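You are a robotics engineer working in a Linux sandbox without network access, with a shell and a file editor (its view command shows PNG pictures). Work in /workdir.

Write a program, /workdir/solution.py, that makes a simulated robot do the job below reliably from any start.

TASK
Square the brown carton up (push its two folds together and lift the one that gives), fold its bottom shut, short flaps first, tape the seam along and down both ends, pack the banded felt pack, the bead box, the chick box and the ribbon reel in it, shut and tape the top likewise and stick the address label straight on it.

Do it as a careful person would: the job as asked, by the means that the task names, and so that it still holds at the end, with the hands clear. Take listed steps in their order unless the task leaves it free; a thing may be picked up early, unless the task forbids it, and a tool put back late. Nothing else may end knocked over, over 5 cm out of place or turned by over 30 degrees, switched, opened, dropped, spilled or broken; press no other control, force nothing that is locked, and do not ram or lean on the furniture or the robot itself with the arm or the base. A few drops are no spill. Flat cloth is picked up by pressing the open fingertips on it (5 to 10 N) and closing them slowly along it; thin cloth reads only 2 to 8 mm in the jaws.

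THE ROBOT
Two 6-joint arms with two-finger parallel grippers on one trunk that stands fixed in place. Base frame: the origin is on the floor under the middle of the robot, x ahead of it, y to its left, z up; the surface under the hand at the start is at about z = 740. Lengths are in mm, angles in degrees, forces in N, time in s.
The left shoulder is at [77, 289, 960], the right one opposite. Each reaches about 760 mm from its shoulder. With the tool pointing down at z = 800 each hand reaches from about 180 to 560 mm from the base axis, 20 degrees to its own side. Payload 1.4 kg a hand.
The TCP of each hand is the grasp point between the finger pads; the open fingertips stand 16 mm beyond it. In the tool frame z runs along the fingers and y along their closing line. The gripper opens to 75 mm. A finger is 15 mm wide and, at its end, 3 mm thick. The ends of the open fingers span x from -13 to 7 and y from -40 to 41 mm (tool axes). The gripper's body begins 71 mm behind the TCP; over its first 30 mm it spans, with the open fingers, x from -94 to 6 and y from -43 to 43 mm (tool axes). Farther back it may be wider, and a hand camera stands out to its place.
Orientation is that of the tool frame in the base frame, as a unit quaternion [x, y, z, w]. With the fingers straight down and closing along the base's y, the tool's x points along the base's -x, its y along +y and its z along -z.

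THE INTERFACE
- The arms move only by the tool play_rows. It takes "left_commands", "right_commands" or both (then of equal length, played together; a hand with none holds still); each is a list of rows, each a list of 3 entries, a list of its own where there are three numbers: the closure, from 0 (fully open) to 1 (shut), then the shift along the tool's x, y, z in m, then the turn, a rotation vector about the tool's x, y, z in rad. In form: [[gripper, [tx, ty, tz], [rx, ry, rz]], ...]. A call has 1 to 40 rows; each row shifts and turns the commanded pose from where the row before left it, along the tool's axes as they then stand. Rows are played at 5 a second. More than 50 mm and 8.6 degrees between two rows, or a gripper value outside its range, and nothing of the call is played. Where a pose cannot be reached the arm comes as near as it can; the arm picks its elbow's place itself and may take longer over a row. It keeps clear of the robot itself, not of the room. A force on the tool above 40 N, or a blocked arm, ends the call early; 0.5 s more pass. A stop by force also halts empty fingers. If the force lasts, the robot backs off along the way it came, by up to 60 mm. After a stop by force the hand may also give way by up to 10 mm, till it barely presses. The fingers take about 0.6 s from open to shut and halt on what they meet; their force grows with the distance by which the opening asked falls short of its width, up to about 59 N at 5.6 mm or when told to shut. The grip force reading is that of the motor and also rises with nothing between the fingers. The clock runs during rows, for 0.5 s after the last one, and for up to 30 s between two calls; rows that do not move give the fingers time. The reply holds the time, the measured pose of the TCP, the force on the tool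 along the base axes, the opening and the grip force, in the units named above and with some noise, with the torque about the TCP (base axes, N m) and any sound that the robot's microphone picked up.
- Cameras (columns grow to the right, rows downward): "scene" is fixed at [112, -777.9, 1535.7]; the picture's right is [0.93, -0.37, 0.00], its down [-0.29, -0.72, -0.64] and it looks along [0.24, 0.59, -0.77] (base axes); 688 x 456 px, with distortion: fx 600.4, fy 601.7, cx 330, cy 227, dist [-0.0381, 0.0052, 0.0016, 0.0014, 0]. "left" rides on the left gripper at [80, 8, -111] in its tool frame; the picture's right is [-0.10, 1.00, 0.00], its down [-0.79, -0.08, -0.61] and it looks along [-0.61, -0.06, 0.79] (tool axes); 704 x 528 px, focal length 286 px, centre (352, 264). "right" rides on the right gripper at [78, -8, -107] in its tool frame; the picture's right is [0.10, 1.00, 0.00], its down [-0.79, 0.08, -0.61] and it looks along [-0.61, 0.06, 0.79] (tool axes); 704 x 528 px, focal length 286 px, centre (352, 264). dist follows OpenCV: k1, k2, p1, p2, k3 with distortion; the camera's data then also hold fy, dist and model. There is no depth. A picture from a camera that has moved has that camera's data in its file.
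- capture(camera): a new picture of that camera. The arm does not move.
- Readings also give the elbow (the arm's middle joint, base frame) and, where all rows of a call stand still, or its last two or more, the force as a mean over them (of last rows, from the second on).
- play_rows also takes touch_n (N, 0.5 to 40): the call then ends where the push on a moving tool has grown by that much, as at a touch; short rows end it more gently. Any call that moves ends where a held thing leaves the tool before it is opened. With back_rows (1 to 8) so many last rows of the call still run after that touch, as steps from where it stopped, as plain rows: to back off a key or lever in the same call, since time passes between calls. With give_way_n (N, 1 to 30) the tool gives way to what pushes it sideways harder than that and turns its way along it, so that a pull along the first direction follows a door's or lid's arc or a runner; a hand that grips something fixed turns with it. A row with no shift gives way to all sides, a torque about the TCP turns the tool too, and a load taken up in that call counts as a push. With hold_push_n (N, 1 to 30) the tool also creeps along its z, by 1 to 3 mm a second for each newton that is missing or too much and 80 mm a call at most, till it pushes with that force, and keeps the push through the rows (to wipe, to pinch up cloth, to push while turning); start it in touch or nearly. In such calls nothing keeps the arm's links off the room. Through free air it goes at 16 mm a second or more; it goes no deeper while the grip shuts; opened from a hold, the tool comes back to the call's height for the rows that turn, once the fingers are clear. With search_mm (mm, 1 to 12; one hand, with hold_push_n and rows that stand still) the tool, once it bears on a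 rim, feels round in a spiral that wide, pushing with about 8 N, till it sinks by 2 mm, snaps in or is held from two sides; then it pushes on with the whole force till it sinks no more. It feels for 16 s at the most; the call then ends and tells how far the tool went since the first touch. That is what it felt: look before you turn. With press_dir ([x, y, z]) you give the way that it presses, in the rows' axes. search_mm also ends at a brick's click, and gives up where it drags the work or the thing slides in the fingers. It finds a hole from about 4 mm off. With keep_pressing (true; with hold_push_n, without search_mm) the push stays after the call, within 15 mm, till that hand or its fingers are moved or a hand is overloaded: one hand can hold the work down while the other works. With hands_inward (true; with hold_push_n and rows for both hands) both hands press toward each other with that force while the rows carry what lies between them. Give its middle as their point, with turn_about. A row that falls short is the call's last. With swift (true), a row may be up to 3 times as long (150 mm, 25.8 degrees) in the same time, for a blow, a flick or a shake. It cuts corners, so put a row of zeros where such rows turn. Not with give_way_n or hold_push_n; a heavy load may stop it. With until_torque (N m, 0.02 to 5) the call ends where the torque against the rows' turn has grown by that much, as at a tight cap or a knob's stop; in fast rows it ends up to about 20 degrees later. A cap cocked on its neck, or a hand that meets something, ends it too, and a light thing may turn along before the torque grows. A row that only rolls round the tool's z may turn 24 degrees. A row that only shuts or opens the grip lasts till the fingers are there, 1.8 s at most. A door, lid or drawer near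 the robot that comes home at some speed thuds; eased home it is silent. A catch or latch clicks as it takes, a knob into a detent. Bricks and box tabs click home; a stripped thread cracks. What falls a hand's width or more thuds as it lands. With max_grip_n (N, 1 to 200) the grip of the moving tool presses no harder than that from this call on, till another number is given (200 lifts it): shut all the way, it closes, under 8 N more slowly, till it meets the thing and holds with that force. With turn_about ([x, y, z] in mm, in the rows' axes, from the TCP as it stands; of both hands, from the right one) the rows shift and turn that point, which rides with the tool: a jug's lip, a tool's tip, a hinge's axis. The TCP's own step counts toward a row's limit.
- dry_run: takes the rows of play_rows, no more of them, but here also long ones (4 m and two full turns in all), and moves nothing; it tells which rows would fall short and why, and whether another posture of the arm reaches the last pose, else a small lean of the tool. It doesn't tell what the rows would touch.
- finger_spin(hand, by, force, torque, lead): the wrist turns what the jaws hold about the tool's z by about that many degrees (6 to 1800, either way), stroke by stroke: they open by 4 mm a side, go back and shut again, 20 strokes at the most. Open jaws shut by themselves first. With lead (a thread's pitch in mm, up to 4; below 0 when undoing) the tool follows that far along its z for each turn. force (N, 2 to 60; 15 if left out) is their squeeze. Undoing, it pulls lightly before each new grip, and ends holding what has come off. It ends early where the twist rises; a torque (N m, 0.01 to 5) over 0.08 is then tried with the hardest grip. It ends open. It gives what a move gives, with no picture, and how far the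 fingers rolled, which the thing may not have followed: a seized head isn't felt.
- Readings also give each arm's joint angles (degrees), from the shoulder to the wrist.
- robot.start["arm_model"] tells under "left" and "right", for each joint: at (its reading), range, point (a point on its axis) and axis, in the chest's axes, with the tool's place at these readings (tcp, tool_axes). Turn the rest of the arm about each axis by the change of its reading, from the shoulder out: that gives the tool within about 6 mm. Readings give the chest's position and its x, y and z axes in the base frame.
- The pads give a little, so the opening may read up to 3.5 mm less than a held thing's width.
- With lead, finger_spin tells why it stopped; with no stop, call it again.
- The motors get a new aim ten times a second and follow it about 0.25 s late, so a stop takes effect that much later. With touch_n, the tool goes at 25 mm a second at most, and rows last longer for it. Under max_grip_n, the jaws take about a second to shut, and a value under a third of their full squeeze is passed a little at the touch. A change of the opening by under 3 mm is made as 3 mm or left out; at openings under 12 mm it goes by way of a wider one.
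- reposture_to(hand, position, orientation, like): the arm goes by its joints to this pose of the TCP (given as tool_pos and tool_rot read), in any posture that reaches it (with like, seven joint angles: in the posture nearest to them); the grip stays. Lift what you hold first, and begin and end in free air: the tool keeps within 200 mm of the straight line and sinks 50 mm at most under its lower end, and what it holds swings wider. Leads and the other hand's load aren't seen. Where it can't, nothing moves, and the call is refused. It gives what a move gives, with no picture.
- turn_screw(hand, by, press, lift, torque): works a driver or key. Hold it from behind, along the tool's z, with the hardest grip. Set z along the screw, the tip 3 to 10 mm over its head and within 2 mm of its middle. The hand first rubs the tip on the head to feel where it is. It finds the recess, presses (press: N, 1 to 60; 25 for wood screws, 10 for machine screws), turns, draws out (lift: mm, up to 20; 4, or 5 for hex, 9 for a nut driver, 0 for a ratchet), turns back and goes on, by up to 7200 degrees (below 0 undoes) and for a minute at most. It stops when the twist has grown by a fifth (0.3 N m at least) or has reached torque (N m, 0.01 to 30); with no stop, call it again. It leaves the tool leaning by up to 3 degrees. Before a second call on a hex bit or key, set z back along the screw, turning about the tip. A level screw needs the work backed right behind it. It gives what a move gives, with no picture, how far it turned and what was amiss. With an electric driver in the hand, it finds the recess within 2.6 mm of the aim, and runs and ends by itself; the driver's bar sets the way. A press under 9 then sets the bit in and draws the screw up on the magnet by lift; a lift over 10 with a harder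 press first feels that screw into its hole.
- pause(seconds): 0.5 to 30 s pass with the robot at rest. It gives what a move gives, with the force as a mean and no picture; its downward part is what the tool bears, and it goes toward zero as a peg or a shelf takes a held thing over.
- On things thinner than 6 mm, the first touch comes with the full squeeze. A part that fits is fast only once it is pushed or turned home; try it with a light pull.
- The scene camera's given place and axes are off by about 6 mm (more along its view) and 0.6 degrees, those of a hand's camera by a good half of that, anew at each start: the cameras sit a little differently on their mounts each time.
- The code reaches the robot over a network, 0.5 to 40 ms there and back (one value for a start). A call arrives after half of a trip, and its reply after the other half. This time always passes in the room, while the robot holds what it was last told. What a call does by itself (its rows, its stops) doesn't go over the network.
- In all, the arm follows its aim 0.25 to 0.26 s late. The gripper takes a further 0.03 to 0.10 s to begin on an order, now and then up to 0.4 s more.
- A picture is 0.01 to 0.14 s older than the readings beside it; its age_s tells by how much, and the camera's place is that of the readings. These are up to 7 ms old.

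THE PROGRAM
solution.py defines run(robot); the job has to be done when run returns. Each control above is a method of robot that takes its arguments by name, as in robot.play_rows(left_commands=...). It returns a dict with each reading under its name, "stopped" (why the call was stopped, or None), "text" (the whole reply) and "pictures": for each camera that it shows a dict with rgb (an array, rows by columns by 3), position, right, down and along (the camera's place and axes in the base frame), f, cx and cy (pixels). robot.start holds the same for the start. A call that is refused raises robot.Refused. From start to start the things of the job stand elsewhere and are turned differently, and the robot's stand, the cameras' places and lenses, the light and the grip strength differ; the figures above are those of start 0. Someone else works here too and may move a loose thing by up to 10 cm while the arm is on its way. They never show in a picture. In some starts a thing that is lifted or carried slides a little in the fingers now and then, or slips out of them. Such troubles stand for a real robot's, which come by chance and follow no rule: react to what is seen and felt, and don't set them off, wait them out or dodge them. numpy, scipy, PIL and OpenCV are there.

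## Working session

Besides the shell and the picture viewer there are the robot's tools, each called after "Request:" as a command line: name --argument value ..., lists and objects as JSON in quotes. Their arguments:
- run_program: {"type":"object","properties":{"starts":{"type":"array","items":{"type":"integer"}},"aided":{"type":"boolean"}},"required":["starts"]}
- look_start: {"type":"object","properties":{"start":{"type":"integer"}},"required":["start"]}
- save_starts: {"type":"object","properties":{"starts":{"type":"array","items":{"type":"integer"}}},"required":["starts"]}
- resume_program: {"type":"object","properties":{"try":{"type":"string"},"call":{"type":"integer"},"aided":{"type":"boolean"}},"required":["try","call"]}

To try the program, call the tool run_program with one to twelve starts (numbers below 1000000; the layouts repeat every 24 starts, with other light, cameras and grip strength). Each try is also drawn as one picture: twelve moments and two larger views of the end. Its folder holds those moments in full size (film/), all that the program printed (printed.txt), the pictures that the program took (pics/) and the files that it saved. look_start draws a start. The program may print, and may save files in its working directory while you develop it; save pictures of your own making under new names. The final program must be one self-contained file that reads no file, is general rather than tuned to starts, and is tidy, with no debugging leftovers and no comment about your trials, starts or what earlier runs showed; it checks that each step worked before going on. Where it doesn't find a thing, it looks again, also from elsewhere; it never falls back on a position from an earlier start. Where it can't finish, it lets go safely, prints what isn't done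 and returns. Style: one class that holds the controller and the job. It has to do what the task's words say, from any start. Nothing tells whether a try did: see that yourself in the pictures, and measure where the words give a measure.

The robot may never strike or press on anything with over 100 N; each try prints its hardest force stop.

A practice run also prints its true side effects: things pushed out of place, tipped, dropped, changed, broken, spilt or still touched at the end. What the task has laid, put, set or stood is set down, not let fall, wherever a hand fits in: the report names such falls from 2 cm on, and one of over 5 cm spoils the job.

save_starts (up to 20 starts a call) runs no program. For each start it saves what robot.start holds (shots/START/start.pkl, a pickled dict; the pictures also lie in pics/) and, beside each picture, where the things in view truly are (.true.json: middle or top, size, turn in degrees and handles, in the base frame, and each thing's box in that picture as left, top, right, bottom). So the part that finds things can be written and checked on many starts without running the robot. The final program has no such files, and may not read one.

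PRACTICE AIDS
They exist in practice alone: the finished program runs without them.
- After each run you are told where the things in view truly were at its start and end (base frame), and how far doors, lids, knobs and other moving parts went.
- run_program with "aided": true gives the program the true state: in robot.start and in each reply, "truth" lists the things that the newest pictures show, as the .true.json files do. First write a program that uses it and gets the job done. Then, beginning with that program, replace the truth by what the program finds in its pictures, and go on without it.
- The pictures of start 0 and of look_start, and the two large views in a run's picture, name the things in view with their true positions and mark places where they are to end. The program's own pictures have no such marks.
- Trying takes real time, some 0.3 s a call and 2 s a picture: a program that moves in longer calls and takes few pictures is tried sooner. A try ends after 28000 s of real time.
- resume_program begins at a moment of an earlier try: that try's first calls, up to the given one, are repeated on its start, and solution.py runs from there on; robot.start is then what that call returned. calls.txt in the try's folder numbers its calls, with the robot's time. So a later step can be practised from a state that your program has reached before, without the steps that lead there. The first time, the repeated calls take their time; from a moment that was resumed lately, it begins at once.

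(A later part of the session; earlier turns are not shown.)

View /workdir/v/lay.png

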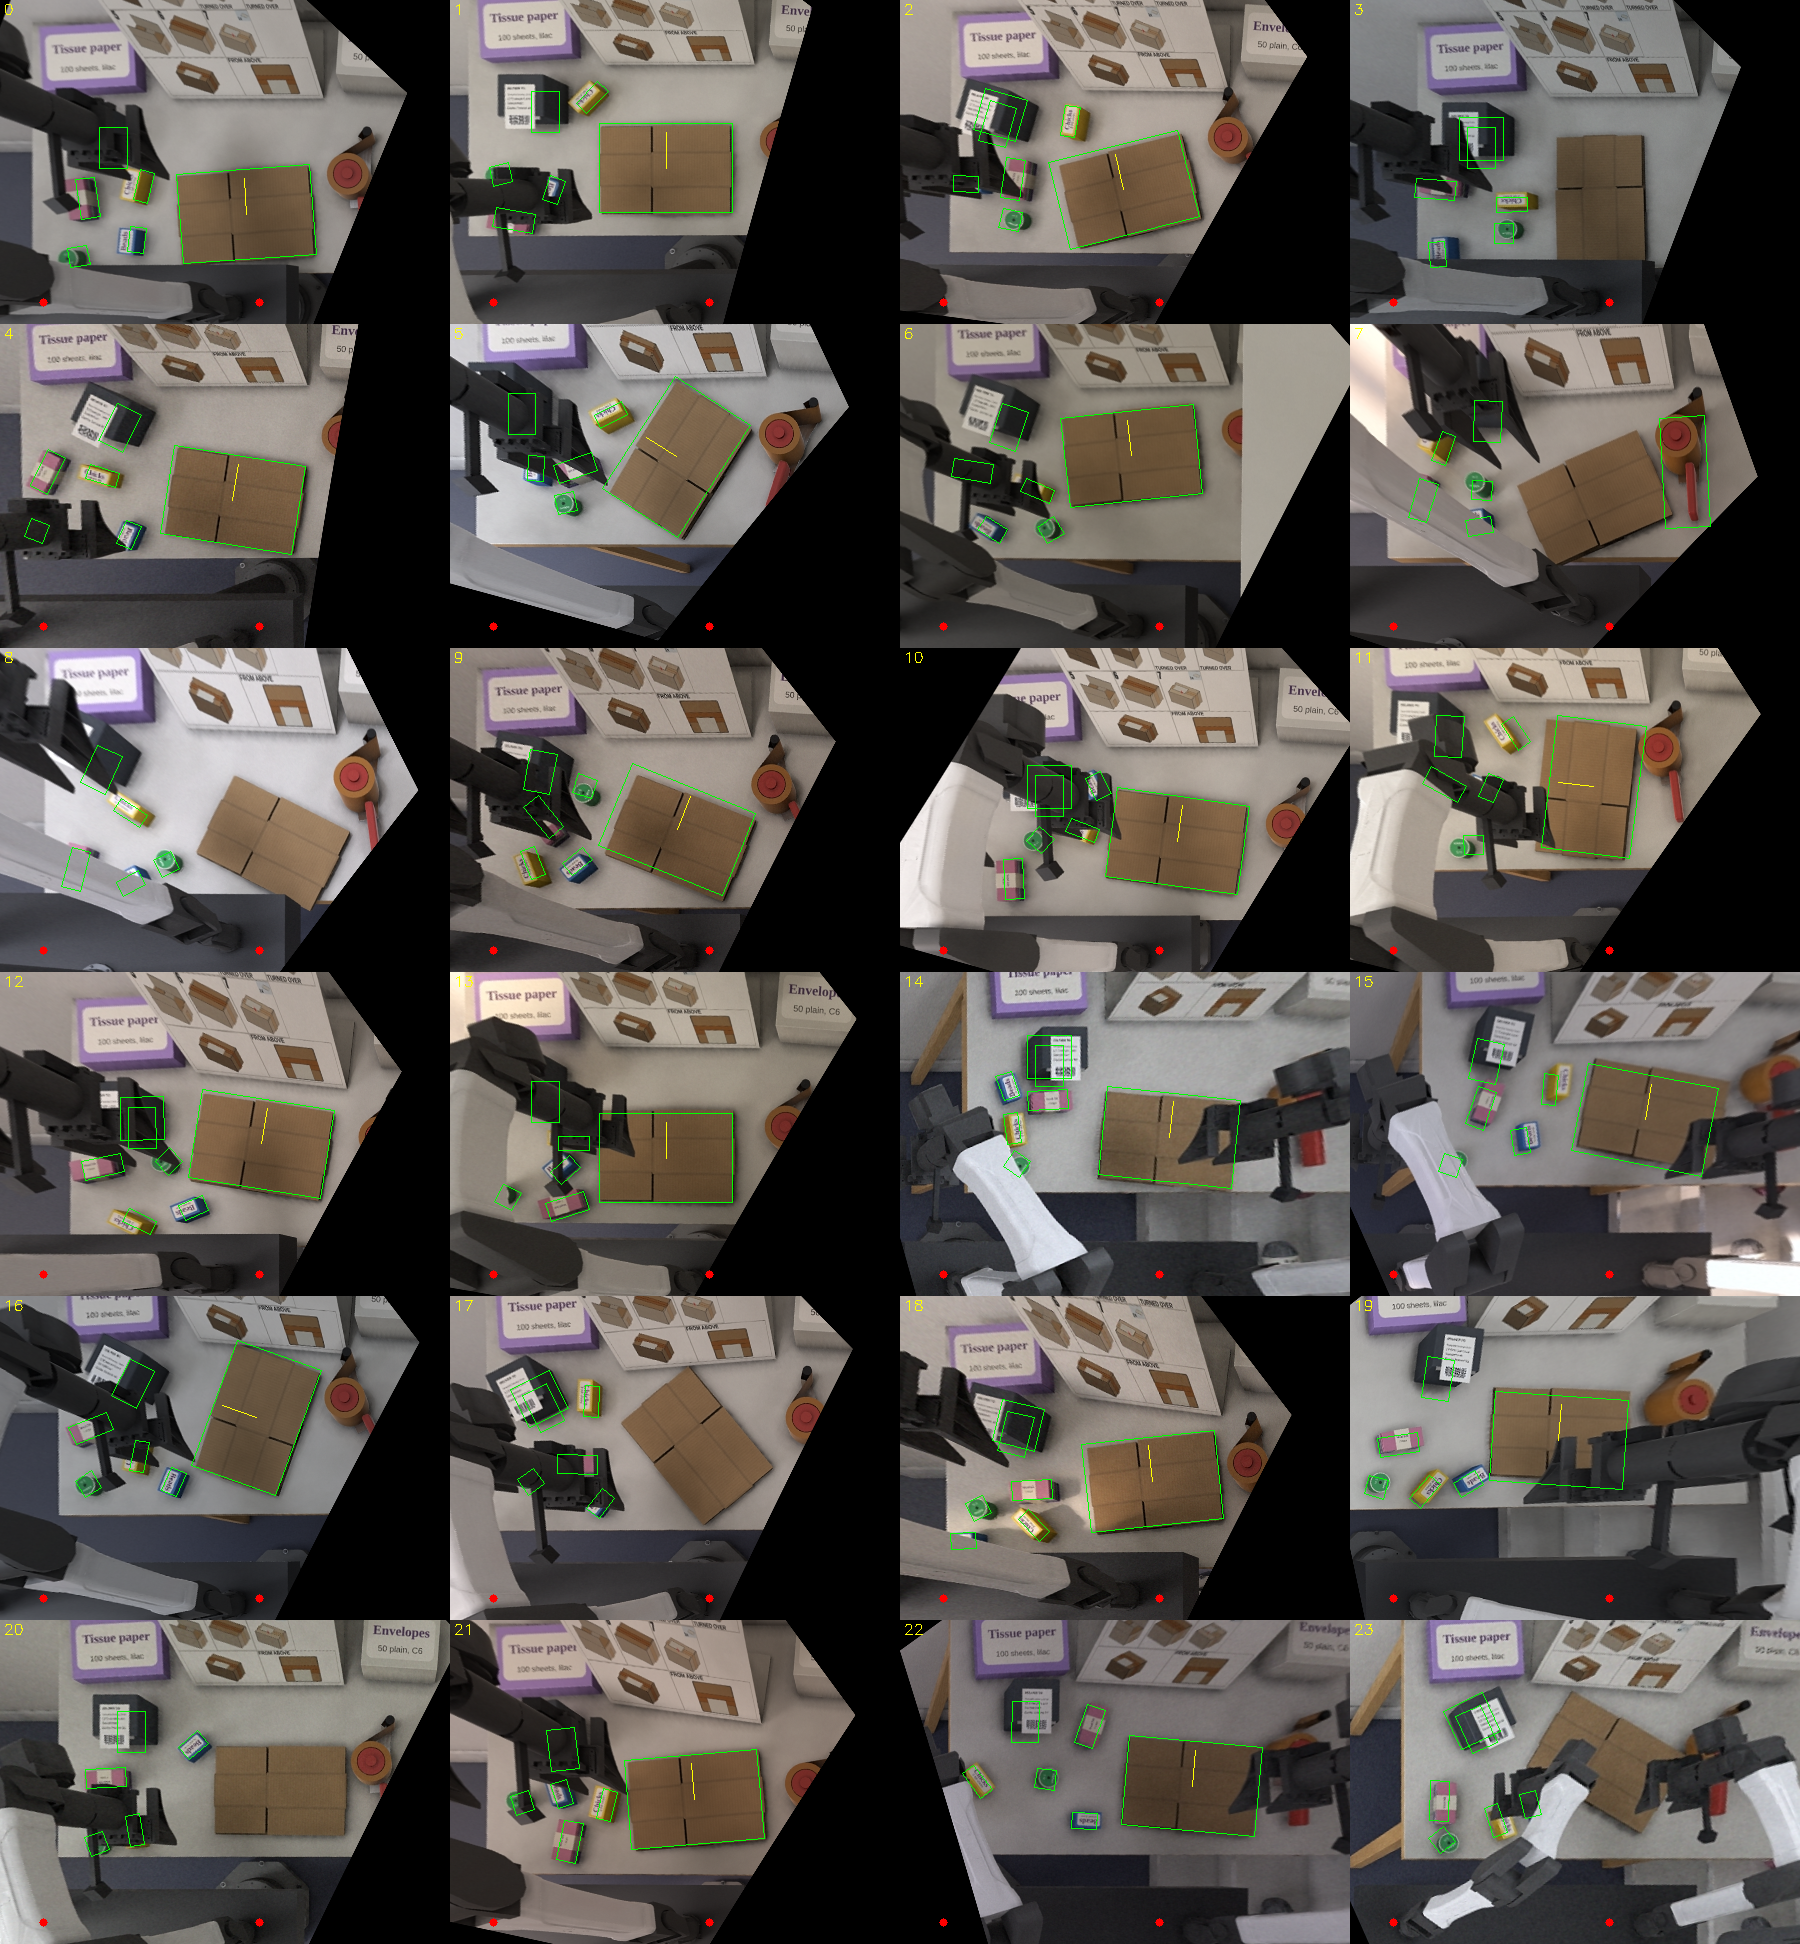

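```bash
cd /workdir; cat exp.py; echo ------; cat runs/023_start1/solution.py 2>/dev/null; echo -----; cat runs/065_start1/solution.py; ls runs/065_start1 | head; cat /tmp/s1.py
```

```text
from lib import *
def square(g,back=(90,),FMAX=18,tilt=24,snap=False):
    t=g.truth['brown carton']; c=A(*t['centre']); c[2]=740; e=rot(Z,t['yaw'])@X; n=np.cross(Z,e)
    k0=np.tan(np.radians(tilt)); sn=np.sin(np.radians(tilt))
    RL=frame(-Z+e*k0,-n); RR=frame(-Z-e*k0,-n)
    L=c-110*e; Rr=c+260*e
    wl,wr=4.0/sn-6,9.2/sn-6
    sl=np.sign(RL[:,1]@e); sr=-np.sign(RR[:,1]@e)
    PL=A(-3,sl*(wl/2+3),16); PR=A(-3,sr*(wr/2+3),16)   # foremost edges
    jgo(g,left=[at(L-12*e+Z*60,RL,PL,g=1-wl/75),at(L-12*e+Z*25,RL,PL)],right=[at(Rr+12*e+Z*60,RR,PR,g=1-wr/75),at(Rr+12*e+Z*25,RR,PR)],tag='above')
    g.move(left=at(L-12*e-Z*9,RL,PL),right=at(Rr+12*e-Z*2,RR,PR),mm=6,tag='table')
    z={'left':tip(g,'left',PL)[2]-740,'right':tip(g,'right',PR)[2]-740-8.7}; print(z)
    def pose(F,th,Fz=0):
        P=c+(110+150*np.cos(np.radians(th)))*e+Z*(150*np.sin(np.radians(th))+3.5); d=unit(P-L-3.5*Z)
        k=np.clip((th-20)/70,0,1.3)
        return (loaded('left',at(L+Z*z['left'],frame(-Z+e*(k0+.8*k)+.15*k*n,-n),PL),F*(d@e)*e-Z*3,PL),loaded('right',at(P+Z*z['right'],frame(-Z-e*k0+.45*k*n,-n),PR),-F*d+Fz*Z,PR))
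    def hold(seq,tag):
        w=[pose(*s) for s in seq]
        g.move(left=[a for a,b in w],right=[b for a,b in w],mm=8,deg=2.5,tag=tag)
        print('   tips',f1(tip(g,'left',PL)),f1(tip(g,'right',PR)),g.carton())
    hold([(0,2,-3),(3,2,-3),(6,2,-2)],'touch')
    if snap: g.snap('left','a0'); g.snap('right','a1')
    hold([(12,2),(FMAX,2,1),(FMAX,5,1),(FMAX,9,1)],'push')
    hold([(14,13,1),(9,20),(6,30),(4,45),(4,60)],'lift')
    g.mem.update(c=c,e=e,n=n)
    hold([(4,a) for a in(70,80,90,98,105)],'over')
    return c,e,n

from kin import *
def box_pose(g):
    "centre and axes (x long, y back->front wall, z bottom->top) from the truth"
    T=g.truth; th=[T[k]['now'] for k in('brown carton left wall','brown carton right wall') if k in T and k in g.fresh]; th=th[0] if th else 90
    ct,st=np.cos(np.radians(th)),np.sin(np.radians(th)); M=[];W=[]
    wall={'front':A(-75*ct,75*st+1.75,0),'back':A(75*ct,-75*st-1.75,0),'left':A(-110-1.75*st,-1.75*ct,0),'right':A(110+1.75*st,1.75*ct,0)}
    for k,p in wall.items():
        nm='brown carton' if k=='front' else 'brown carton %s wall'%k
        if nm in g.fresh: M.append(p); W.append(T[nm]['centre'])
        for end,s in(('top',1),('bottom',-1)):
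            nm='brown carton %s %s flap'%(k,end)
            if nm in g.fresh: M.append(p+Z*s*(48 if k in('front','back') else 44.9)); W.append(T[nm]['pivot'])
    M,W=np.array(M),np.array(W,float); r,res=Rot.align_vectors(W-W.mean(0),M-M.mean(0)); R=r.as_matrix()
    if res>4 or len(M)<4: print('   box_pose: n',len(M),'res %.1f'%res)
    return W.mean(0)-R@M.mean(0),R
def show(g,name=None,cam='scene'):
    g.snap(cam,name); c,B=box_pose(g); print('   BOX',f0(c),'x',f2(B[:,0]),'z',f2(B[:,2]),g.carton().split('|')[0].strip()); return c,B
def level(B):
    "nearest orientation that has one axis vertical"
    k=np.argmax(np.abs(B[2])); v=B[:,k]*np.sign(B[2,k]); return Rot.align_vectors([Z],[v])[0].as_matrix()@B
FINE=True
HALF=A(113.5,78.5,124)
def rest_height(B,half=HALF): return 740+np.abs(B[2])@half
def carry(g,c,B,hands,path,F=6,mm=10,deg=3,tag='carry',weight=.9,out=30):
    "hands: h->(contact point, inward normal (box frame), tool point, opening, [R per knot]); path: [(c,B)]"
    def way(h,k,f,back=0,fz=0,up=0):
        P,N,pt,w,Rs=hands[h]; ck,Bk=path[k]; return loaded(h,at(ck+Bk@(P-back*N)+up*Z,Rs[k],pt,g=1-w/75),f*Bk@N+fz*Z,pt)
    jgo(g,**{h:[way(h,0,0,out,up=90),way(h,0,0,out)] for h in hands},tag=tag+' near')
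    g.move(**{h:[way(h,0,0,4),way(h,0,1),way(h,0,F)] for h in hands},mm=6,deg=2,tag=tag+' squeeze')
    n=len(path)
    for ks in([[k] for k in range(0,n)] if FINE else (range(1,n//2+1),range(n//2+1,n))):
        g.move(**{h:[way(h,k,F,fz=weight/2*(k<n-1)) for k in ks] for h in hands},mm=mm,deg=deg,tag=tag)
        cb,Bb=box_pose(g); print('      tips in box',*[f0(Bb.T@(tip(g,h,hands[h][2])-cb)) for h in hands],g.carton().split('|')[0].strip(),end=''); print('      err',f0(cb-path[ks[-1]][0]),f0(np.degrees(Rot.from_matrix(Bb@path[ks[-1]][1].T).as_rotvec())))
    g.move(**{h:[way(h,n-1,F,fz=-.5),way(h,n-1,0,3),way(h,n-1,0,out)] for h in hands},mm=6,deg=2,tag=tag+' release')
def quarter(g,c,B,axis,sgn,P,c1,g0,g1,a0,camdir,w=60,tilt=40,pit=10,half0=HALF,half1=HALF,F=6,tag='q'):
    "axis: box-frame inward normal of the left hand's wall; P: point in the wall's plane"
    d=B@axis; t=np.linspace(0,1,11); path=[]
    for u in t:
        Bk=rot(d,sgn*90*u)@B; ck=c+(A(*c1[:2],0)-c*A(1,1,0))*u; ck[2]=rest_height(Bk)+(14*np.sin(np.pi*u)**.4 if 0<u<1 else 0)+(rest_height(Bk,half0)-rest_height(Bk))*(1-u)+(rest_height(Bk,half1)-rest_height(Bk))*u; path.append((ck,Bk))
    RL=[]
    for u,(ck,Bk) in zip(t,path):
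        x=rot(d,a0)@Bk@camdir; gam=np.radians(g0+(g1-g0)*u); RL.append(frame(d*np.cos(gam)+x*np.sin(gam),x))
    n=np.cross(Z,d); RR=frame(-Z-d*np.tan(np.radians(tilt))+n*np.tan(np.radians(pit)),-n); D=np.abs(axis)@HALF
    sr=-np.sign(RR[:,1]@d)
    carry(g,c,B,{'left':(P-axis*D,axis,A(-10,0,16),w,RL),'right':(P+axis*D,-axis,A(0,3*sr,16),0,[RR]*len(t))},path,F=F,tag=tag)
def flap_pt(c,out,D,hz,th,r,along=0):
    "point on the outer face of an upper flap; out: outward normal of its wall"
    t=np.radians(th); return c+out*D+Z*hz+r*(Z*np.cos(t)-out*np.sin(t))+2.5*(out*np.cos(t)+Z*np.sin(t))+along*np.cross(Z,out)
------
import sys; sys.path.insert(0,'/workdir')
from lib import *
from exp import *
def run(robot):
    g=Rig(robot,CAL1); c,e,n=[g.mem[k] for k in 'cen']
    RR=g.pose('right')[1]; PR=A(-3,0,16)
    def P(th,r=150): return c+(110+r*np.cos(np.radians(th)))*e+Z*(r*np.sin(np.radians(th))+5)
    jgo(g,left=[(g.cmd['left'][0]+A(0,60,60),g.cmd['left'][1]),(A(330,250,930),down(-30,20))],tag='clear')
    p0=g.cmd['right'][0]; d=p0-P(108)
    g.go('right',*[(P(a)+d-Z*3,RR) for a in np.arange(112,137,4)],mm=12,tag='push')
    show(g,'p'); robot.pause(seconds=2)
    g.go('right',*[(P(a,150+max(0,125-a)*1.2)+d,RR) for a in np.arange(130,89,-5)],mm=20,tag='back')
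    show(g)
    g.by('right',A(-50,-150,30)); show(g); robot.pause(seconds=10); show(g,'A')
-----
import sys; sys.path.insert(0,'/workdir')
from x4 import *
@guarded
def run(robot):
    g=Dev(robot,CAL1,at=(64,105)); g.true_things(); explain(g); mock=robot is None; g.blocks.pop('red tape gun')
    box=upright(*g.show()); c,B=box; r=Roller(g,box)
    r.go(-125.5,-8,-3,X,3); r.go(-125.5,-8,-3,X,4); r.go(-125.5,-8,-3,X,5); r.go(-125.5,-8,-3,X,6)
    r.go(-125.5,10,-3,X,5,add=Z); r.go(-125.5,30,-3,X,5); r.go(-125.5,44,-3,X,4); g.snap('scene','t0')
    r.go(-125.5,48,-3,X,2)
    r.go(-125.5,58,-3,X,1.5,learn=False); r.go(-118,63,-3,X,1.5,learn=False)
    r.go(-110,62,-3,-Z,4); r.go(-95,62,-3,-Z,8);  r.go(-80,62,-3,-Z,9); g.snap('scene','t1')
    p,R=g.pose('left'); g.play({'left':[g.solve('left',p+Z*10,R),g.solve('left',p+Z*60+50*r.D,R)]},mm=12); g.show()
    g.travel({'left':A(-20,-10,100,60,90,0)}); g.show()
    for s,t in((-55,-12),(-25,-22),(5,-32),(35,-42),(65,-50),(90,-52)): r.go(s,62,t,-Z,8,mm=8)
    g.snap('scene','t2')
calls.txt
film
film.png
log.txt
pics
printed.txt
solution.py
state
t0.pkl
t0.png
import sys; sys.path.insert(0,'/workdir')
from x4 import *
g=Dev(None,at=(65,129)); g.joint_error={h:np.zeros(6) for h in SIDE}; g.base_error={h:np.zeros(3) for h in SIDE}
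g.blocks={k:g.blocks[k] for k in('table','stand')}
AT=ATTITUDES[ATTITUDES[:,2,2]<-.6]
out=[]
for x,y,az in zip(*combinations((350,390,430),(-120,-80,-40,0,40),(120,130,140,150))):
    box=stand(x,y,az); c,B=box; D=-B[:,0]; bl=g.surroundings()+[whole_carton(box,(FLAP,2))]; L=None
    for beta in(0,15):
        H=frame(A(sin(beta),0,-cos(beta)),X); o=H.T@-A(-178,32,-7); g.mem['gun']=(o,H.T); b=gun_balls(); g.load['right']=np.column_stack([o+b[:,:3]@H,b[:,3]])
        def Q(s,z,t): return g.solve('right',c+D*s+Z*z,gunG(D,t)@H,o)
        for tf in(-48,):
            q=np.array([Q(*p) for p in((-140,-8,-3),(-125,60,-3),(-80,62,-4),(0,62,-25),(100,62,tf),(130,55,tf),(130,-5,tf),(130,-5,-20))])
            m=margin(q).min()
            if m<3 or g.clearance('right',q,g.surroundings(),22).min()<10: continue
            if L is None:
                L=[]
                for along,side in((-40,40),(0,0),(0,40),(-40,0)):
                    k=press_knot(c+B@A(along,side,50),Z,14,bl,AT); ql=g.solve('left',k['place'],k['axes'],TIP); ok=np.minimum(margin(ql),margin(g.loaded('left',ql,-14*Z,TIP)))>8; ql=ql[ok]
                    if len(ql): L.append(ql[g.clearance('left',ql,bl,0,True)>5])
                L=np.vstack(L) if L else np.zeros((0,6))
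                if len(L): BL=g.balls('left',L,0)
            if not len(L): continue
            gap=np.min([ball_gaps(BL,g.balls('right',qq,22)) for qq in q[4:]],0)
            out.append((gap.max(),x,y,az,beta,tf,m,f0(L[gap.argmax()])))

for az in(120,130,140,150):
  print('az',az)
  for x in(350,390,430):
    print('  x',x,'  '.join('/'.join(([ '%3.0f(%2.0f)'%(o[0],o[6]) for o in out if o[1:5]==(x,y,az,b)] or ['   -   '])[0] for b in(0,15)) for y in(-120,-80,-40,0,40)))
```

```bash
cd /workdir; for r in 053 057 059 061 062 064; do echo "=== $r"; sed -n '4,40p' runs/${r}_start1/solution.py; done; echo; cat runs/059_start1/log.txt | cut -c1-200 | head -40
```

```text
=== 053
def run(robot):
    g=Dev(robot,CAL1,at=(23,16) if robot else 1); g.true_things(); explain(g)
    e=unit(A(.02,-1,0)); n=np.cross(Z,e); start=g.show() if robot else (A(432,-106,818.5),np.column_stack([e,-Z,n]))
    e2=-heading(117); goal=(A(400,-80,864),np.column_stack([e2,np.cross(-Z,e2),-Z]))
    g.travel({"right":A(20,-10,100,60,90,0)},blocks=g.surroundings()+[whole_carton(start,(76,76))])
    W={'left':g.plan_stand('left',start,goal,28)}; rep(g,W); N=len(W['left']['q'])
    g.arrive(W,g.surroundings()+[whole_carton(start,(76,76))]); g.follow(W,[1,2]); g.show(); g.snap('left','l0'); g.say(g.jaws('left',0)); g.show('s0')
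    for k in range(3,N-1): g.follow(W,[k],mm=12,deg=4); print(errs(g,W,k),end=''); g.show()
    g.jaws('left',30); g.follow(W,[N-1],mm=12); g.show('s1')
=== 057
def run(robot):
    g=Dev(robot,CAL1,at=(55,42)); g.true_things(); explain(g); mock=robot is None
    box=upright(*g.show())
    R={h:g.pose(h)[1] for h in SIDE}; P={}
    for h in SIDE:
        out=crease(box,h)[1]; s=np.sign(R[h][:,1]@out); P[h]=TIP+Y*s*16.5
        p=g.pose(h,None,P[h])[0]-crease(box,h)[0]; print(h,f2(R[h][:,2]),f1([p@out,p@Z,p@np.cross(Z,out)]))
    def go(d,r,f):
        w={}
        for h in SIDE:
            p,n=on_flap(box,h,d,r); w[h]=[g.loaded(h,g.solve(h,p,R[h],P[h]),-f*n,P[h])+g.sag[h]]
        g.play(w,mm=6); print(d,*[f1(g.push(h,P[h])) for h in SIDE],end=''); g.show()
    for d in(118,124,130,136,142,148): go(d,60,4.5)
    g.call('pause',seconds=20)
    for d in(120,100,80,60): go(d,60,0)
    g.call('pause',seconds=10); g.show()
=== 059
def run(robot):
    g=Dev(robot,CAL1,at=(57,48)); g.true_things(); explain(g); mock=robot is None
    box=upright(*g.show())
    R={h:g.pose(h)[1] for h in SIDE}; P={}
    for h in SIDE:
        out=crease(box,h)[1]; s=np.sign(R[h][:,1]@out); P[h]=TIP+Y*s*16.5
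        R[h]=frame(-Z+.1*out,R[h][:,0])
    def go(d,r,f):
        w={}
        for h in SIDE:
            p,n=on_flap(box,h,d,r); w[h]=[g.loaded(h,g.solve(h,p,R[h],P[h]),-f*n,P[h])+g.sag[h]]
        g.play(w,mm=6); print(d,*[f1(g.push(h,P[h])) for h in SIDE],'gap %.0f'%g.arms_gap('left',g.angles('left'),g.angles('right')),end=''); g.show()
    R={h:g.pose(h)[1] for h in SIDE}
    for f,n in((5,2),(5,4),(10,1),(16,1)):
        go(145,60,f)
        for i in range(n): g.call('pause',seconds=30)
        go(110,60,0); go(65,60,0); go(110,60,2); go(135,60,4)
=== 061
def run(robot):
    g=Dev(robot,CAL1,at=(59,68)); g.true_things(); explain(g); mock=robot is None
    box=upright(*g.show())
    W=press(g,box,LONG,[(-22,58,0),(-6,58,0),(5,58,2),(13,59,4),(21,60,5),(30,61,5),(40,61,5),(50,60,5),(62,57,5),(75,54,5.5),(88,50,6)],{'left':90,'right':86},mock)
    if W:
        g.call('pause',seconds=15); g.show('held')
        W={h:dict(w,aims=w['q']) for h,w in W.items()}; g.follow(W,[9,8,7,6,5]); g.show('free')
=== 062
def run(robot):
    g=Dev(robot,CAL1,at=(61,84)); g.true_things(); explain(g); mock=robot is None
    box=upright(*g.show()); c,B=box
    g.blocks['carton']=whole_carton(box,(FLAP,56))
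    g.play({h:[g.solve(h,g.pose(h)[0]+30*Z+20*crease(box,LONG[h])[1],g.pose(h)[1])] for h in SIDE})
    o,G=true_gun(g); g.blocks.pop('red tape gun')
    o,G=turn_gun(g,o,G,40)
    if mock: T=turn(Z,40); cc=o+G@A(-102,58,0); o,G=cc+T@(o-cc),T@G; g.T['red tape gun']=dict(centre=o+G@A(-141.5,49.5,0),yaw=arctan(G[1,0],G[0,0]))
    take_gun(g,o,G)
    D=-B[:,0]; q=gun_q(g,c-D*(113.5+12+25)-5*Z,gunG(D,-5)); print(f0(q))
    K=hold_knots(g,box,-75,[(80,0),(45,0),(25,6),(10,11),(0,14)])
    W={'left':g.plan('left',K,TIP,60,q,rigid=True,touching=True)}; rep(g,W); g.arrive(W)
    for k in g.track(W,range(1,5),gain=.5,most=20): print(errs(g,W,k),end=''); g.show()
    g.arrive({'right':dict(q=[q],opening=0)}); settle(g,'right',q); gun_rep(g,'ready',box); g.show('ready')
    def go(s,z,t,fd,fz,mm=6):
        q=gun_q(g,c+D*s+Z*z,gunG(D,t),fd*D+fz*Z); g.play({'right':[q+g.sag['right']]},mm=mm); gun_rep(g,'%d %d'%(s,z),box); print('      gap %.0f'%g.arms_gap('left',g.angles('left'),g.angles('right')),[n for n in g.T if 'tape' in n])
    go(-128,-8,-5,0,0); go(-125.5,-8,-5,3,0); go(-125.5,-8,-5,6,0); g.snap('scene','t0'); go(-125.5,10,-5,6,0); go(-125.5,30,-5,6,0); go(-125.5,48,-5,5,0); g.snap('scene','t1')
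    go(-122,58,-8,3,-3); go(-113,62,-12,0,-7); go(-90,62,-15,0,-9); go(-60,62,-15,0,-9); g.snap('scene','t2')
=== 064
def run(robot):
    g=Dev(robot,CAL1,at=(62,97)); g.true_things(); explain(g); mock=robot is None; g.blocks.pop('red tape gun')
    box=upright(*g.show()); c,B=box; r=Roller(g,box); g.sag['right']*=0
    K=hold_knots(g,box,0,[(80,0),(45,0),(25,6),(10,11),(0,16)])
    W={'left':g.plan('left',K,TIP,60,r.q(A(-98,0,62),-5),rigid=True,touching=True)}; rep(g,W); g.arrive(W)
    for k in g.track(W,range(1,5),gain=.5,most=20): pass
    g.blocks['carton']=whole_carton(box,(FLAP,2))
    g.travel({'right':r.aim(A(-150,0,-8),-3,0*Z)}); r.go(-145,-8,-3); r.go(-135,-8,-3); r.go(-125.5,-8,-3,X,3)
    r.go(-125.5,10,-3,X,3,add=Z); r.go(-125.5,30,-3,X,3); r.go(-125.5,46,-3,X,2.5); g.snap('scene','t0')
    r.go(-125.5,58,-3,X,1.5,learn=False); r.go(-118,63,-3,X,1.5,learn=False)
    r.go(-110,62,-3,-Z,3); r.go(-100,62,-3,-Z,8); g.snap('scene','t1')

 48  86.7 BOX [400 -76 864] az115  bbf:-5 ftf:2 lbf:139 rbf:133 rw:88
145 [-0.6 3.2 -5.9] [3.1 -1.5 -7.9] gap 67 49  87.4 BOX [401 -77 864] az115  bbf:-5 ftf:2 lbf:140 rbf:133 rw:87
110 [0.2 -0.1 -1.0] [-0.4 -0.4 -0.4] gap 34 52 151.5 BOX [402 -77 864] az115  bbf:-5 btf:1 ftf:1 lbf:107 rbf:110 rw:87
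65 [-0.5 0.2 1.4] [-0.4 -1.0 1.3] gap 36 53 153.7 BOX [402 -78 864] az115  bbf:-5 btf:1 ftf:1 lbf:87 rbf:81 rw:87
110 [0.3 -0.0 -1.9] [0.3 0.5 -2.8] gap 39 54 156.2 BOX [402 -78 864] az115  bbf:-5 btf:1 ftf:1 lbf:114 rbf:111 rw:87
135 [-0.6 1.7 -3.6] [1.6 -0.7 -5.3] gap 55 55 158.3 BOX [401 -78 864] az115  bbf:-5 btf:1 ftf:1 lbf:140 rbf:130 rw:87
145 [-0.6 2.9 -5.6] [3.0 -1.7 -7.1] gap 62 56 159.6 BOX [401 -78 864] az115  bbf:-5 btf:1 fbf:1 ftf:1 lbf:142 rbf:132 rw:87
110 [0.1 0.2 -0.4] [-0.3 -0.3 -0.1] gap 36 61 284.7 BOX [402 -78 864] az115  bbf:-5 btf:1 fbf:1 lbf:108 rbf:111 rw:87
65 [-0.3 0.3 1.8] [-0.3 -0.8 1.3] gap 38 62 286.9 BOX [402 -78 864] az115  bbf:-5 btf:1 fbf:1 lbf:88 rbf:81 rw:87
110 [0.4 -0.1 -2.2] [0.3 0.0 -2.7] gap 39 63 289.4 BOX [402 -78 864] az115  bbf:-5 btf:1 fbf:1 lbf:114 rbf:110 rw:87
135 [-0.4 1.4 -3.4] [1.6 -1.0 -4.7] gap 52 64 291.5 BOX [402 -78 864] az115  bbf:-5 btf:1 fbf:1 ftf:1 lbf:141 rbf:130 rw:87
145 [-1.5 6.2 -7.8] [4.2 -3.7 -9.6] gap 68 65 294.0 BOX [402 -78 864] az115  bbf:-5 btf:1 fbf:4 ftf:1 lbf:155 rbf:142 rw:87
110 [0.2 -0.1 0.3] [-0.3 -0.3 0.2] gap 34 67 328.8 BOX [403 -77 864] az114  bbf:-5 btf:1 fbf:1 lbf:112 rbf:112 rw:87
65 [-0.3 0.2 1.6] [0.0 -0.5 0.7] gap 38 68 330.9 BOX [403 -77 864] az114  bbf:-5 btf:1 fbf:1 lbf:97 rbf:86 rw:87
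110 [0.3 0.1 -1.7] [0.0 -0.3 -1.9] gap 40 69 333.4 BOX [403 -77 864] az114  bbf:-5 btf:1 fbf:1 lbf:114 rbf:112 rw:87
135 [-0.4 1.5 -3.1] [1.6 -0.9 -4.9] gap 51 70 335.5 BOX [404 -77 864] az114  bbf:-5 btf:1 fbf:1 lbf:143 rbf:130 rw:87
145 [-3.2 10.1 -10.9] [6.1 -7.5 -12.9] gap 68 71 339.8 BOX [404 -79 864] az114  bbf:-5 btf:1 fbf:4 ftf:1 lbf:164 rbf:144 rw:86
110 [0.2 -0.2 0.1] [-0.7 -0.7 1.0] gap 34 73 376.0 BOX [406 -75 864] az113  bbf:-4 btf:2 fbf:1 lbf:112 rbf:112 rw:87
65 [-0.1 0.1 1.4] [-0.5 -1.1 1.7] gap 37 74 378.1 BOX [406 -76 864] az113  bbf:-4 btf:1 fbf:1 lbf:101 rbf:93 rw:87
110 [0.1 0.1 -1.0] [0.0 -0.1 -2.3] gap 36 75 380.8 BOX [406 -76 864] az113  bbf:-4 btf:1 fbf:1 lbf:117 rbf:111 rw:87
135 [-0.1 1.1 -2.9] [1.7 -1.3 -4.9] gap 50 76 382.9 BOX [406 -76 864] az113  bbf:-4 btf:1 fbf:1 lbf:146 rbf:129 rw:87
```

```bash
cd /workdir; cat > /tmp/s2.py <<'E'
import sys; sys.path.insert(0,'/workdir')
from x4 import *
g=Dev(None,at=(65,129)); g.joint_error={h:np.zeros(6) for h in SIDE}; g.base_error={h:np.zeros(3) for h in SIDE}
g.blocks={k:g.blocks[k] for k in('table','stand')}; gun=g.load['right']; g.load['right']=np.zeros((0,4))
SH=[(-12,58,0,45),(-12,58,0,0),(12,58,2,0),(45,58,4.5,0),(80,58,4.5,0),(112,60,4.5,0),(148,60,6,0)]
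LO=[(-22,58,0),(5,58,2),(30,61,5),(62,57,5),(88,50,6)]
def both(K,w):
    try: W=g.plan_both('f',{h:dict(knots=K[h],point=TIP,opening=w,touching=True) for h in SIDE}); return sum(w['cost'] for w in W.values())
    except Trouble: return -1
def one(x,y,az):
    box=stand(x,y,az)
    a=both({h:[hook_knot(box,h,d,r,f,g.surroundings()+open_carton(box,{'far':0,'near':0}),30,0,up) for d,r,f,up in SH] for h in SIDE},30)
    b=both({h:[fold_knot(box,LONG[h],d,r,f,g.surroundings()+open_carton(box,{'left':90,'right':90,'far':max(d,0),'near':max(d,0)})) for d,r,f in LO] for h in SIDE},0)
    return '%4.0f/%3.0f'%(a,b)
for az in eval(sys.argv[1]):
  print('az',az,' y=-160,-120,-80,-40,0')
  for x in(330,370,410,450): print('  x',x,'  '.join(one(x,y,az) for y in(-160,-120,-80,-40,0)),flush=True)
E
export OMP_NUM_THREADS=1; (timeout 560 python3 /tmp/s2.py "(115,130)" > /tmp/a.txt &  timeout 560 python3 /tmp/s2.py "(140,150)" > /tmp/b.txt; wait); cat /tmp/a.txt /tmp/b.txt
```

```text
az 115  y=-160,-120,-80,-40,0
az 140  y=-160,-120,-80,-40,0Traceback (most recent call last):
  File "/tmp/s2.py", line 17, in <module>
    for x in(330,370,410,450): print('  x',x,'  '.join(one(x,y,az) for y in(-160,-120,-80,-40,0)),flush=True)
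                               ~~~~~^^^^^^^^^^^^^^^^^^^^^^^^^^^^^^^^^^^^^^^^^^^^^^^^^^^^^^^^^^^^^^^^^^^^^^^^^
  File "/workdir/dev.py", line 7, in print
    def print(*a,**k): builtins.print(*a,**k,file=_log,flush=True)
                       ~~~~~~~~~~~~~~^^^^^^^^^^^^^^^^^^^^^^^^^^^^^
TypeError: print() got multiple values for keyword argument 'flush'
Traceback (most recent call last):
  File "/tmp/s2.py", line 17, in <module>
    for x in(330,370,410,450): print('  x',x,'  '.join(one(x,y,az) for y in(-160,-120,-80,-40,0)),flush=True)
                               ~~~~~^^^^^^^^^^^^^^^^^^^^^^^^^^^^^^^^^^^^^^^^^^^^^^^^^^^^^^^^^^^^^^^^^^^^^^^^^
  File "/workdir/dev.py", line 7, in print
    def print(*a,**k): builtins.print(*a,**k,file=_log,flush=True)
                       ~~~~~~~~~~~~~~^^^^^^^^^^^^^^^^^^^^^^^^^^^^^
TypeError: print() got multiple values for keyword argument 'flush'
```

```bash
cd /workdir; sed -i 's/,flush=True)$/)/' /tmp/s2.py; export OMP_NUM_THREADS=1; (timeout 560 python3 /tmp/s2.py "(115,130)" > /tmp/a.txt &  timeout 560 python3 /tmp/s2.py "(140,150)" > /tmp/b.txt; wait); cat /tmp/a.txt /tmp/b.txt
```

```text
az 115  y=-160,-120,-80,-40,0
  x 330   -1/ 16    -1/ 14    -1/ 13    -1/ 13    -1/ 12
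  x 370   -1/ 19    -1/ 17    -1/ 15    -1/ 14    -1/ 14
  x 410   -1/ 19    -1/ 19    -1/ 19    -1/ 16    -1/ 16
  x 450   -1/ 29    -1/ 24    -1/ 22    -1/ 21    -1/ 20
az 130  y=-160,-120,-80,-40,0
  x 330   -1/ 13    -1/ 12    -1/ 11    -1/ 11    -1/ 11
  x 370   -1/ 13    -1/ 12    -1/ 12    -1/ 11    -1/ 11
  x 410   -1/ 15    -1/ 14    -1/ 14    -1/ 13    -1/ 13
  x 450   -1/ 18    -1/ 17    -1/ 17    -1/ 17    -1/ 15
az 140  y=-160,-120,-80,-40,0
  x 330   -1/ 12    -1/ 11    -1/ 10    -1/ 10    -1/ 10
  x 370   -1/ 12    -1/ 11    -1/ 10    -1/ 10    -1/ 10
  x 410   -1/ 15    -1/ 12    -1/ 12    -1/ 12    -1/ 12
  x 450   -1/ 13    -1/ 13    -1/ 14    -1/ 13    -1/ 13
az 150  y=-160,-120,-80,-40,0
  x 330   -1/ 11    -1/ 10    -1/ 10    -1/ 10    -1/ 10
  x 370   -1/ 11    -1/ 11    -1/ 10    -1/ 10    -1/ 10
  x 410   -1/ 12    -1/ 11    -1/ 11    -1/ 10    -1/ 10
  x 450   -1/ 12    -1/ 12    -1/ 11    -1/ 11    -1/ 11
```

```bash
cd /workdir; cat > /tmp/s3.py <<'E'
exec(open('/tmp/s2.py').read().split('for az in eval')[0])
explain(g)
for P in ((400,-80,115),(370,-80,140)):
    box=stand(*P); print(P, both({h:[hook_knot(box,h,d,r,f,g.surroundings()+open_carton(box,{'far':0,'near':0}),30,0,up) for d,r,f,up in SH] for h in SIDE},30))
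E
python3 /tmp/s3.py
```

```text
 no way left
   knot 0 reach 531 free 507 apart 507 rigid 507 margin 59 gap 25 arms -99 [33 -9 116 26 76 49]
   knot 1 reach 585 free 451 apart 451 rigid 451 margin 59 gap 25 arms -99 [35 -3 116 27 81 47]
   knot 2 reach 613 free 419 apart 419 rigid 419 margin 61 gap 25 arms -99 [37 2 111 27 82 49]
   knot 3 reach 610 free 323 apart 323 rigid 323 margin 64 gap 25 arms -99 [40 8 108 24 83 51]
   knot 4 reach 640 free 152 apart 152 rigid 152 margin 65 gap 25 arms -99 [41 13 109 18 84 52]
   knot 5 reach 483 free 51 apart 51 rigid 51 margin 63 gap 9 arms -99 [47 18 107 19 100 54]
   knot 6 reach 98 free 0 apart 0 rigid 0 margin 25 gap -3 arms -99 [69 54 81 60 149 -91]
 no way right
   knot 0 reach 171 free 171 apart 171 rigid 171 margin 63 gap 25 arms -99 [9 -5 112 25 73 5]
   knot 1 reach 195 free 193 apart 193 rigid 193 margin 61 gap 25 arms -99 [17 -0 113 27 85 -26]
   knot 2 reach 229 free 226 apart 226 rigid 226 margin 61 gap 25 arms -99 [25 -0 113 27 96 -15]
   knot 3 reach 361 free 300 apart 300 rigid 300 margin 60 gap 25 arms -99 [27 1 114 25 97 6]
   knot 4 reach 404 free 174 apart 174 rigid 174 margin 56 gap 25 arms -99 [29 2 118 19 99 18]
   knot 5 reach 350 free 48 apart 48 rigid 48 margin 61 gap 9 arms -99 [18 11 113 26 66 -14]
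   knot 6 reach 187 free 0 apart 0 rigid 0 margin 59 gap -3 arms -99 [25 15 116 19 97 16]
(400, -80, 115) -1
 no way left
   knot 0 reach 574 free 552 apart 552 rigid 552 margin 57 gap 25 arms -99 [68 -12 118 29 111 -50]
   knot 1 reach 657 free 499 apart 499 rigid 499 margin 57 gap 25 arms -99 [66 -5 118 30 107 -49]
   knot 2 reach 655 free 446 apart 446 rigid 446 margin 58 gap 25 arms -99 [64 -1 114 30 105 -51]
   knot 3 reach 651 free 348 apart 348 rigid 348 margin 62 gap 25 arms -99 [62 6 110 26 104 -53]
   knot 4 reach 683 free 172 apart 172 rigid 172 margin 63 gap 25 arms -99 [61 11 111 20 103 -54]
   knot 5 reach 522 free 60 apart 60 rigid 60 margin 61 gap 9 arms -99 [55 15 109 22 88 -57]
   knot 6 reach 83 free 0 apart 0 rigid 0 margin 16 gap -3 arms -99 [32 47 80 68 52 100]
 no way right
   knot 0 reach 129 free 129 apart 129 rigid 129 margin 59 gap 25 arms -99 [12 -1 108 29 62 -47]
   knot 1 reach 157 free 154 apart 154 rigid 154 margin 60 gap 25 arms -99 [12 2 115 20 62 -37]
   knot 2 reach 193 free 189 apart 189 rigid 189 margin 59 gap 25 arms -99 [22 -0 114 27 78 -47]
   knot 3 reach 368 free 282 apart 282 rigid 282 margin 60 gap 25 arms -99 [37 3 114 24 109 -9]
   knot 4 reach 397 free 165 apart 165 rigid 165 margin 58 gap 25 arms -99 [21 5 115 27 66 -19]
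   knot 5 reach 369 free 48 apart 48 rigid 48 margin 61 gap 9 arms -99 [42 15 112 26 116 -1]
   knot 6 reach 212 free 0 apart 0 rigid 0 margin 63 gap -3 arms -99 [34 19 112 23 106 -4]
(370, -80, 140) -1
```

```bash
cd /workdir; sed -i "s/(112,60,4.5,0),(148,60,6,0)\]/(112,56,5,0),(148,52,6.5,0)]/; s/{'far':0,'near':0}/{'far':-5*(d>100),'near':-5*(d>100)}/" /tmp/s2.py; export OMP_NUM_THREADS=1; (timeout 560 python3 /tmp/s2.py "(115,130)" > /tmp/a.txt &  timeout 560 python3 /tmp/s2.py "(140,150)" > /tmp/b.txt; wait); cat /tmp/a.txt /tmp/b.txt
```

```text
az 115  y=-160,-120,-80,-40,0
  x 330   -1/ 16    -1/ 14    -1/ 13    -1/ 13    -1/ 12
  x 370   -1/ 19    -1/ 17    -1/ 15    -1/ 14    -1/ 14
  x 410   -1/ 19    -1/ 19    -1/ 19    -1/ 16    -1/ 16
  x 450   -1/ 29    -1/ 24    -1/ 22    -1/ 21    -1/ 20
az 130  y=-160,-120,-80,-40,0
  x 330   -1/ 13    -1/ 12    -1/ 11    -1/ 11    -1/ 11
  x 370   -1/ 13    -1/ 12    -1/ 12    -1/ 11    -1/ 11
  x 410   -1/ 15    -1/ 14    -1/ 14    -1/ 13    -1/ 13
  x 450   -1/ 18    -1/ 17    -1/ 17    -1/ 17    -1/ 15
az 140  y=-160,-120,-80,-40,0
  x 330   -1/ 12    -1/ 11    -1/ 10    -1/ 10    -1/ 10
  x 370   -1/ 12    -1/ 11    -1/ 10    -1/ 10    -1/ 10
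  x 410   -1/ 15    -1/ 12    -1/ 12    -1/ 12    -1/ 12
  x 450   -1/ 13    -1/ 13    -1/ 14    -1/ 13    -1/ 13
az 150  y=-160,-120,-80,-40,0
  x 330   -1/ 11    -1/ 10    -1/ 10    -1/ 10    -1/ 10
  x 370   -1/ 11    -1/ 11    -1/ 10    -1/ 10    -1/ 10
  x 410   -1/ 12    -1/ 11    -1/ 11    -1/ 10    -1/ 10
  x 450   -1/ 12    -1/ 12    -1/ 11    -1/ 11    -1/ 11
```

```bash
cd /workdir; cat > /tmp/s3.py <<'E'
exec(open('/tmp/s2.py').read().split('for az in eval')[0])
box=stand(370,-80,140)
for d,r in((112,56),(130,54),(148,52),(148,44)):
  k=hook_knot(box,'left',d,r,5,g.surroundings()+open_carton(box,{'far':-5,'near':-5}),30)
  q=g.solve('left',k['place'],k['axes'],TIP); ok=(margin(q)>5)&np.isfinite(k['dislike']); q=q[ok]; R=k['axes'][ok]
  c,rad=g.balls('left',q,30); gap=block_gaps(c,k['blocks'])-rad; beh=16-hand_balls(0)[:,2]; f=gap[:,:len(beh)]; f[...]=np.where(beh<5,25,f*np.maximum(50/beh,1))
  for i in np.argsort(-gap.min(1))[:3]:
    j=gap[i].argmin(); print(d,r,'gap %.1f'%gap[i,j],'ball',f0(hand_balls(30)[j]) if j<len(hand_balls(30)) else j,'z',f2(box[1].T@R[i][:,2]),'x',f2(box[1].T@R[i][:,0]),'at',f0(box[1].T@(c[i,j]-box[0])))
E
python3 /tmp/s3.py
```

```text
112 56 gap 7.9 ball [45 0 -119 10] z [0.13 -0.34 -0.93] x [0.22 0.93 -0.31] at [-52 86 141]
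112 56 gap 7.8 ball [-81 28 -56 14] z [0.13 -0.34 -0.93] x [0.38 0.88 -0.27] at [-59 -60 126]
112 56 gap 7.7 ball [-81 28 -56 14] z [0.26 -0.34 -0.90] x [0.42 0.88 -0.21] at [-73 -60 124]
130 54 gap -0.6 ball [-81 28 -56 14] z [0.14 0.17 -0.98] x [-0.32 -0.93 -0.21] at [-65 67 100]
130 54 gap -0.6 ball [-81 -28 -56 14] z [0.14 -0.17 -0.98] x [-0.32 0.93 -0.21] at [-65 -67 100]
130 54 gap -0.7 ball [-81 -28 -56 14] z [0.00 -0.17 -0.98] x [-0.34 0.93 -0.16] at [-53 -67 98]
148 52 gap -3.1 ball [45 0 -119 10] z [-0.13 -0.34 -0.93] x [-0.38 0.88 -0.27] at [-66 91 113]
148 52 gap -3.4 ball [45 0 -119 10] z [-0.13 -0.34 -0.93] x [-0.22 0.93 -0.31] at [-58 91 112]
148 52 gap -3.8 ball [5 0 -119 10] z [-0.12 -0.50 -0.86] x [-0.24 0.85 -0.46] at [-50 74 113]
148 44 gap -1.8 ball [62 0 -119 10] z [-0.14 -0.17 -0.98] x [-0.36 0.93 -0.11] at [-75 86 132]
148 44 gap -2.7 ball [5 0 -119 10] z [-0.11 -0.64 -0.76] x [-0.09 0.77 -0.64] at [-56 91 107]
148 44 gap -3.2 ball [5 0 -119 10] z [-0.12 -0.50 -0.86] x [-0.24 0.85 -0.46] at [-55 74 120]
```

```bash
cd /workdir; cat > /tmp/s3.py <<'E'
exec(open('/tmp/s2.py').read().split('for az in eval')[0])
def knot(box,h,d,r,f,al):
    AT=ATTITUDES[ATTITUDES[:,2,2]<-cos(45)]; ks=[]
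    bl=g.surroundings()+open_carton(box,{'far':0,'near':0,'left':d,'right':d})
    for a in al:
        p,n=on_flap(box,h,d,r,a); k=press_knot(p,n,f,bl,AT); ks.append(k)
    return dict(place=np.vstack([k['place'] for k in ks]),axes=np.vstack([AT]*len(al)),force=ks[0]['force'],blocks=bl,dislike=np.concatenate([5*(1+AT[:,2,2])+abs(a)/20 for a in al]))
for P in((370,-80,140),(400,-80,115)):
 box=stand(*P)
 for r in(58,46):
  for al in((0,),(-20,0,20)):
    K={h:[knot(box,h,d,r,5,al) for d in(60,90,120,148)] for h in SIDE}
    try: W=g.plan_both('f',{h:dict(knots=K[h],point=TIP,opening=0,touching=True) for h in SIDE})
    except Trouble: print(P,r,al,'none'); continue
    for h in SIDE:
        p,R=g.pose(h,W[h]['q'][-1],TIP); print(P,r,al,h,'cost %.0f'%W[h]['cost'],f0(box[1].T@(p-box[0])),'z',f2(box[1].T@R[:,2]),'x',f2(box[1].T@R[:,0]),'gap %.0f'%g.clearance(h,W[h]['q'][-1],K[h][-1]['blocks'],0,True),'arms %.0f'%g.arms_gap('left',W['left']['q'][-1],W['right']['q'][-1],0,0))
E
python3 /tmp/s3.py
```

```text
(370, -80, 140) 58 (0,) left cost 33 [-74 0 0] z [0.34 0.28 -0.90] x [-0.49 -0.76 -0.42] gap 1 arms 35
(370, -80, 140) 58 (0,) right cost 2 [73 0 0] z [-0.18 0.14 -0.97] x [0.97 -0.16 -0.20] gap 16 arms 35
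(370, -80, 140) 58 (-20, 0, 20) left cost 33 [-74 0 0] z [0.34 0.28 -0.90] x [-0.49 -0.76 -0.42] gap 1 arms 35
(370, -80, 140) 58 (-20, 0, 20) right cost 2 [73 0 0] z [-0.18 0.14 -0.97] x [0.97 -0.16 -0.20] gap 16 arms 35
(370, -80, 140) 46 (0,) left cost 21 [-80 0 11] z [0.34 0.28 -0.90] x [-0.49 -0.76 -0.42] gap 2 arms 41
(370, -80, 140) 46 (0,) right cost 1 [80 -0 11] z [-0.18 0.14 -0.97] x [0.89 -0.40 -0.22] gap 15 arms 41
(370, -80, 140) 46 (-20, 0, 20) left cost 21 [-80 0 11] z [0.34 0.28 -0.90] x [-0.49 -0.76 -0.42] gap 2 arms 41
(370, -80, 140) 46 (-20, 0, 20) right cost 1 [80 -0 11] z [-0.18 0.14 -0.97] x [0.89 -0.40 -0.22] gap 15 arms 41
(400, -80, 115) 58 (0,) left cost 28 [-74 0 0] z [0.31 -0.31 -0.90] x [-0.44 0.79 -0.43] gap 2 arms 37
(400, -80, 115) 58 (0,) right cost 2 [73 -0 0] z [-0.22 0.05 -0.97] x [0.98 0.01 -0.22] gap 16 arms 37
(400, -80, 115) 58 (-20, 0, 20) left cost 28 [-74 0 0] z [0.31 -0.31 -0.90] x [-0.44 0.79 -0.43] gap 2 arms 37
(400, -80, 115) 58 (-20, 0, 20) right cost 2 [73 -0 0] z [-0.22 0.05 -0.97] x [0.98 0.01 -0.22] gap 16 arms 37
(400, -80, 115) 46 (0,) left cost 18 [-80 -0 10] z [0.31 -0.31 -0.90] x [-0.44 0.79 -0.43] gap 3 arms 49
(400, -80, 115) 46 (0,) right cost 1 [80 0 11] z [-0.22 0.05 -0.97] x [0.98 0.01 -0.22] gap 16 arms 49
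(400, -80, 115) 46 (-20, 0, 20) left cost 18 [-80 -0 10] z [0.31 -0.31 -0.90] x [-0.44 0.79 -0.43] gap 3 arms 49
(400, -80, 115) 46 (-20, 0, 20) right cost 1 [80 0 11] z [-0.22 0.05 -0.97] x [0.98 0.01 -0.22] gap 16 arms 49
```

```bash
cd /workdir; cat > /tmp/s3.py <<'E'
exec(open('/tmp/s2.py').read().split('for az in eval')[0])
AT=ATTITUDES[ATTITUDES[:,2,2]<-cos(45)]
for P in((370,-80,140),(400,-80,115),(370,-80,150)):
 box=stand(*P)
 for r in(58,46):
  gap=np.full(len(AT),99.); ag=gap.copy(); m=gap.copy()
  for d in(60,90,120,148):
    bl=g.surroundings()+open_carton(box,{'far':0,'near':0,'left':d,'right':d}); q={}
    for h,R in(('left',AT),('right',turn(Z,180)@AT)):
        k=press_knot(*on_flap(box,h,d,r),5,bl,R); q[h]=g.solve(h,k['place'],R,TIP); m=np.minimum(m,margin(q[h])); gap=np.minimum(gap,g.clearance(h,q[h],bl,0,True))
    ag=np.minimum(ag,g.arms_gap('left',q['left'],q['right'],0,0))
  sc=np.minimum(np.minimum(gap,ag-25),m)
  for i in np.argsort(-sc)[:2]: print(P,r,'gap %.0f arms %.0f margin %.0f'%(gap[i],ag[i],m[i]),'z',f2(box[1].T@AT[i][:,2]),'x',f2(box[1].T@AT[i][:,0]))
E
python3 /tmp/s3.py
```

```text
(370, -80, 140) 58 gap 2 arms 24 margin 18 z [0.32 -0.30 -0.90] x [-0.48 0.77 -0.43]
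(370, -80, 140) 58 gap -2 arms 37 margin -2 z [0.42 -0.12 -0.90] x [-0.63 0.67 -0.38]
(370, -80, 140) 46 gap 3 arms 47 margin 18 z [0.32 -0.30 -0.90] x [-0.48 0.77 -0.43]
(370, -80, 140) 46 gap 0 arms 77 margin 17 z [0.32 -0.30 -0.90] x [-0.25 0.89 -0.38]
(400, -80, 115) 58 gap -1 arms 26 margin 19 z [0.31 -0.31 -0.90] x [-0.44 0.79 -0.43]
(400, -80, 115) 58 gap -2 arms 39 margin 15 z [0.42 -0.14 -0.90] x [-0.60 0.70 -0.38]
(400, -80, 115) 46 gap 3 arms 49 margin 21 z [0.31 -0.31 -0.90] x [-0.44 0.79 -0.43]
(400, -80, 115) 46 gap 2 arms 39 margin 17 z [0.42 -0.14 -0.90] x [-0.76 0.50 -0.43]
(370, -80, 150) 58 gap -3 arms 30 margin 17 z [0.26 -0.35 -0.90] x [-0.34 0.84 -0.43]
(370, -80, 150) 58 gap -2 arms 44 margin -3 z [0.40 -0.19 -0.90] x [-0.51 0.77 -0.38]
(370, -80, 150) 46 gap 3 arms 53 margin 17 z [0.26 -0.35 -0.90] x [-0.34 0.84 -0.43]
(370, -80, 150) 46 gap 1 arms 78 margin 16 z [0.26 -0.35 -0.90] x [-0.09 0.92 -0.38]
```

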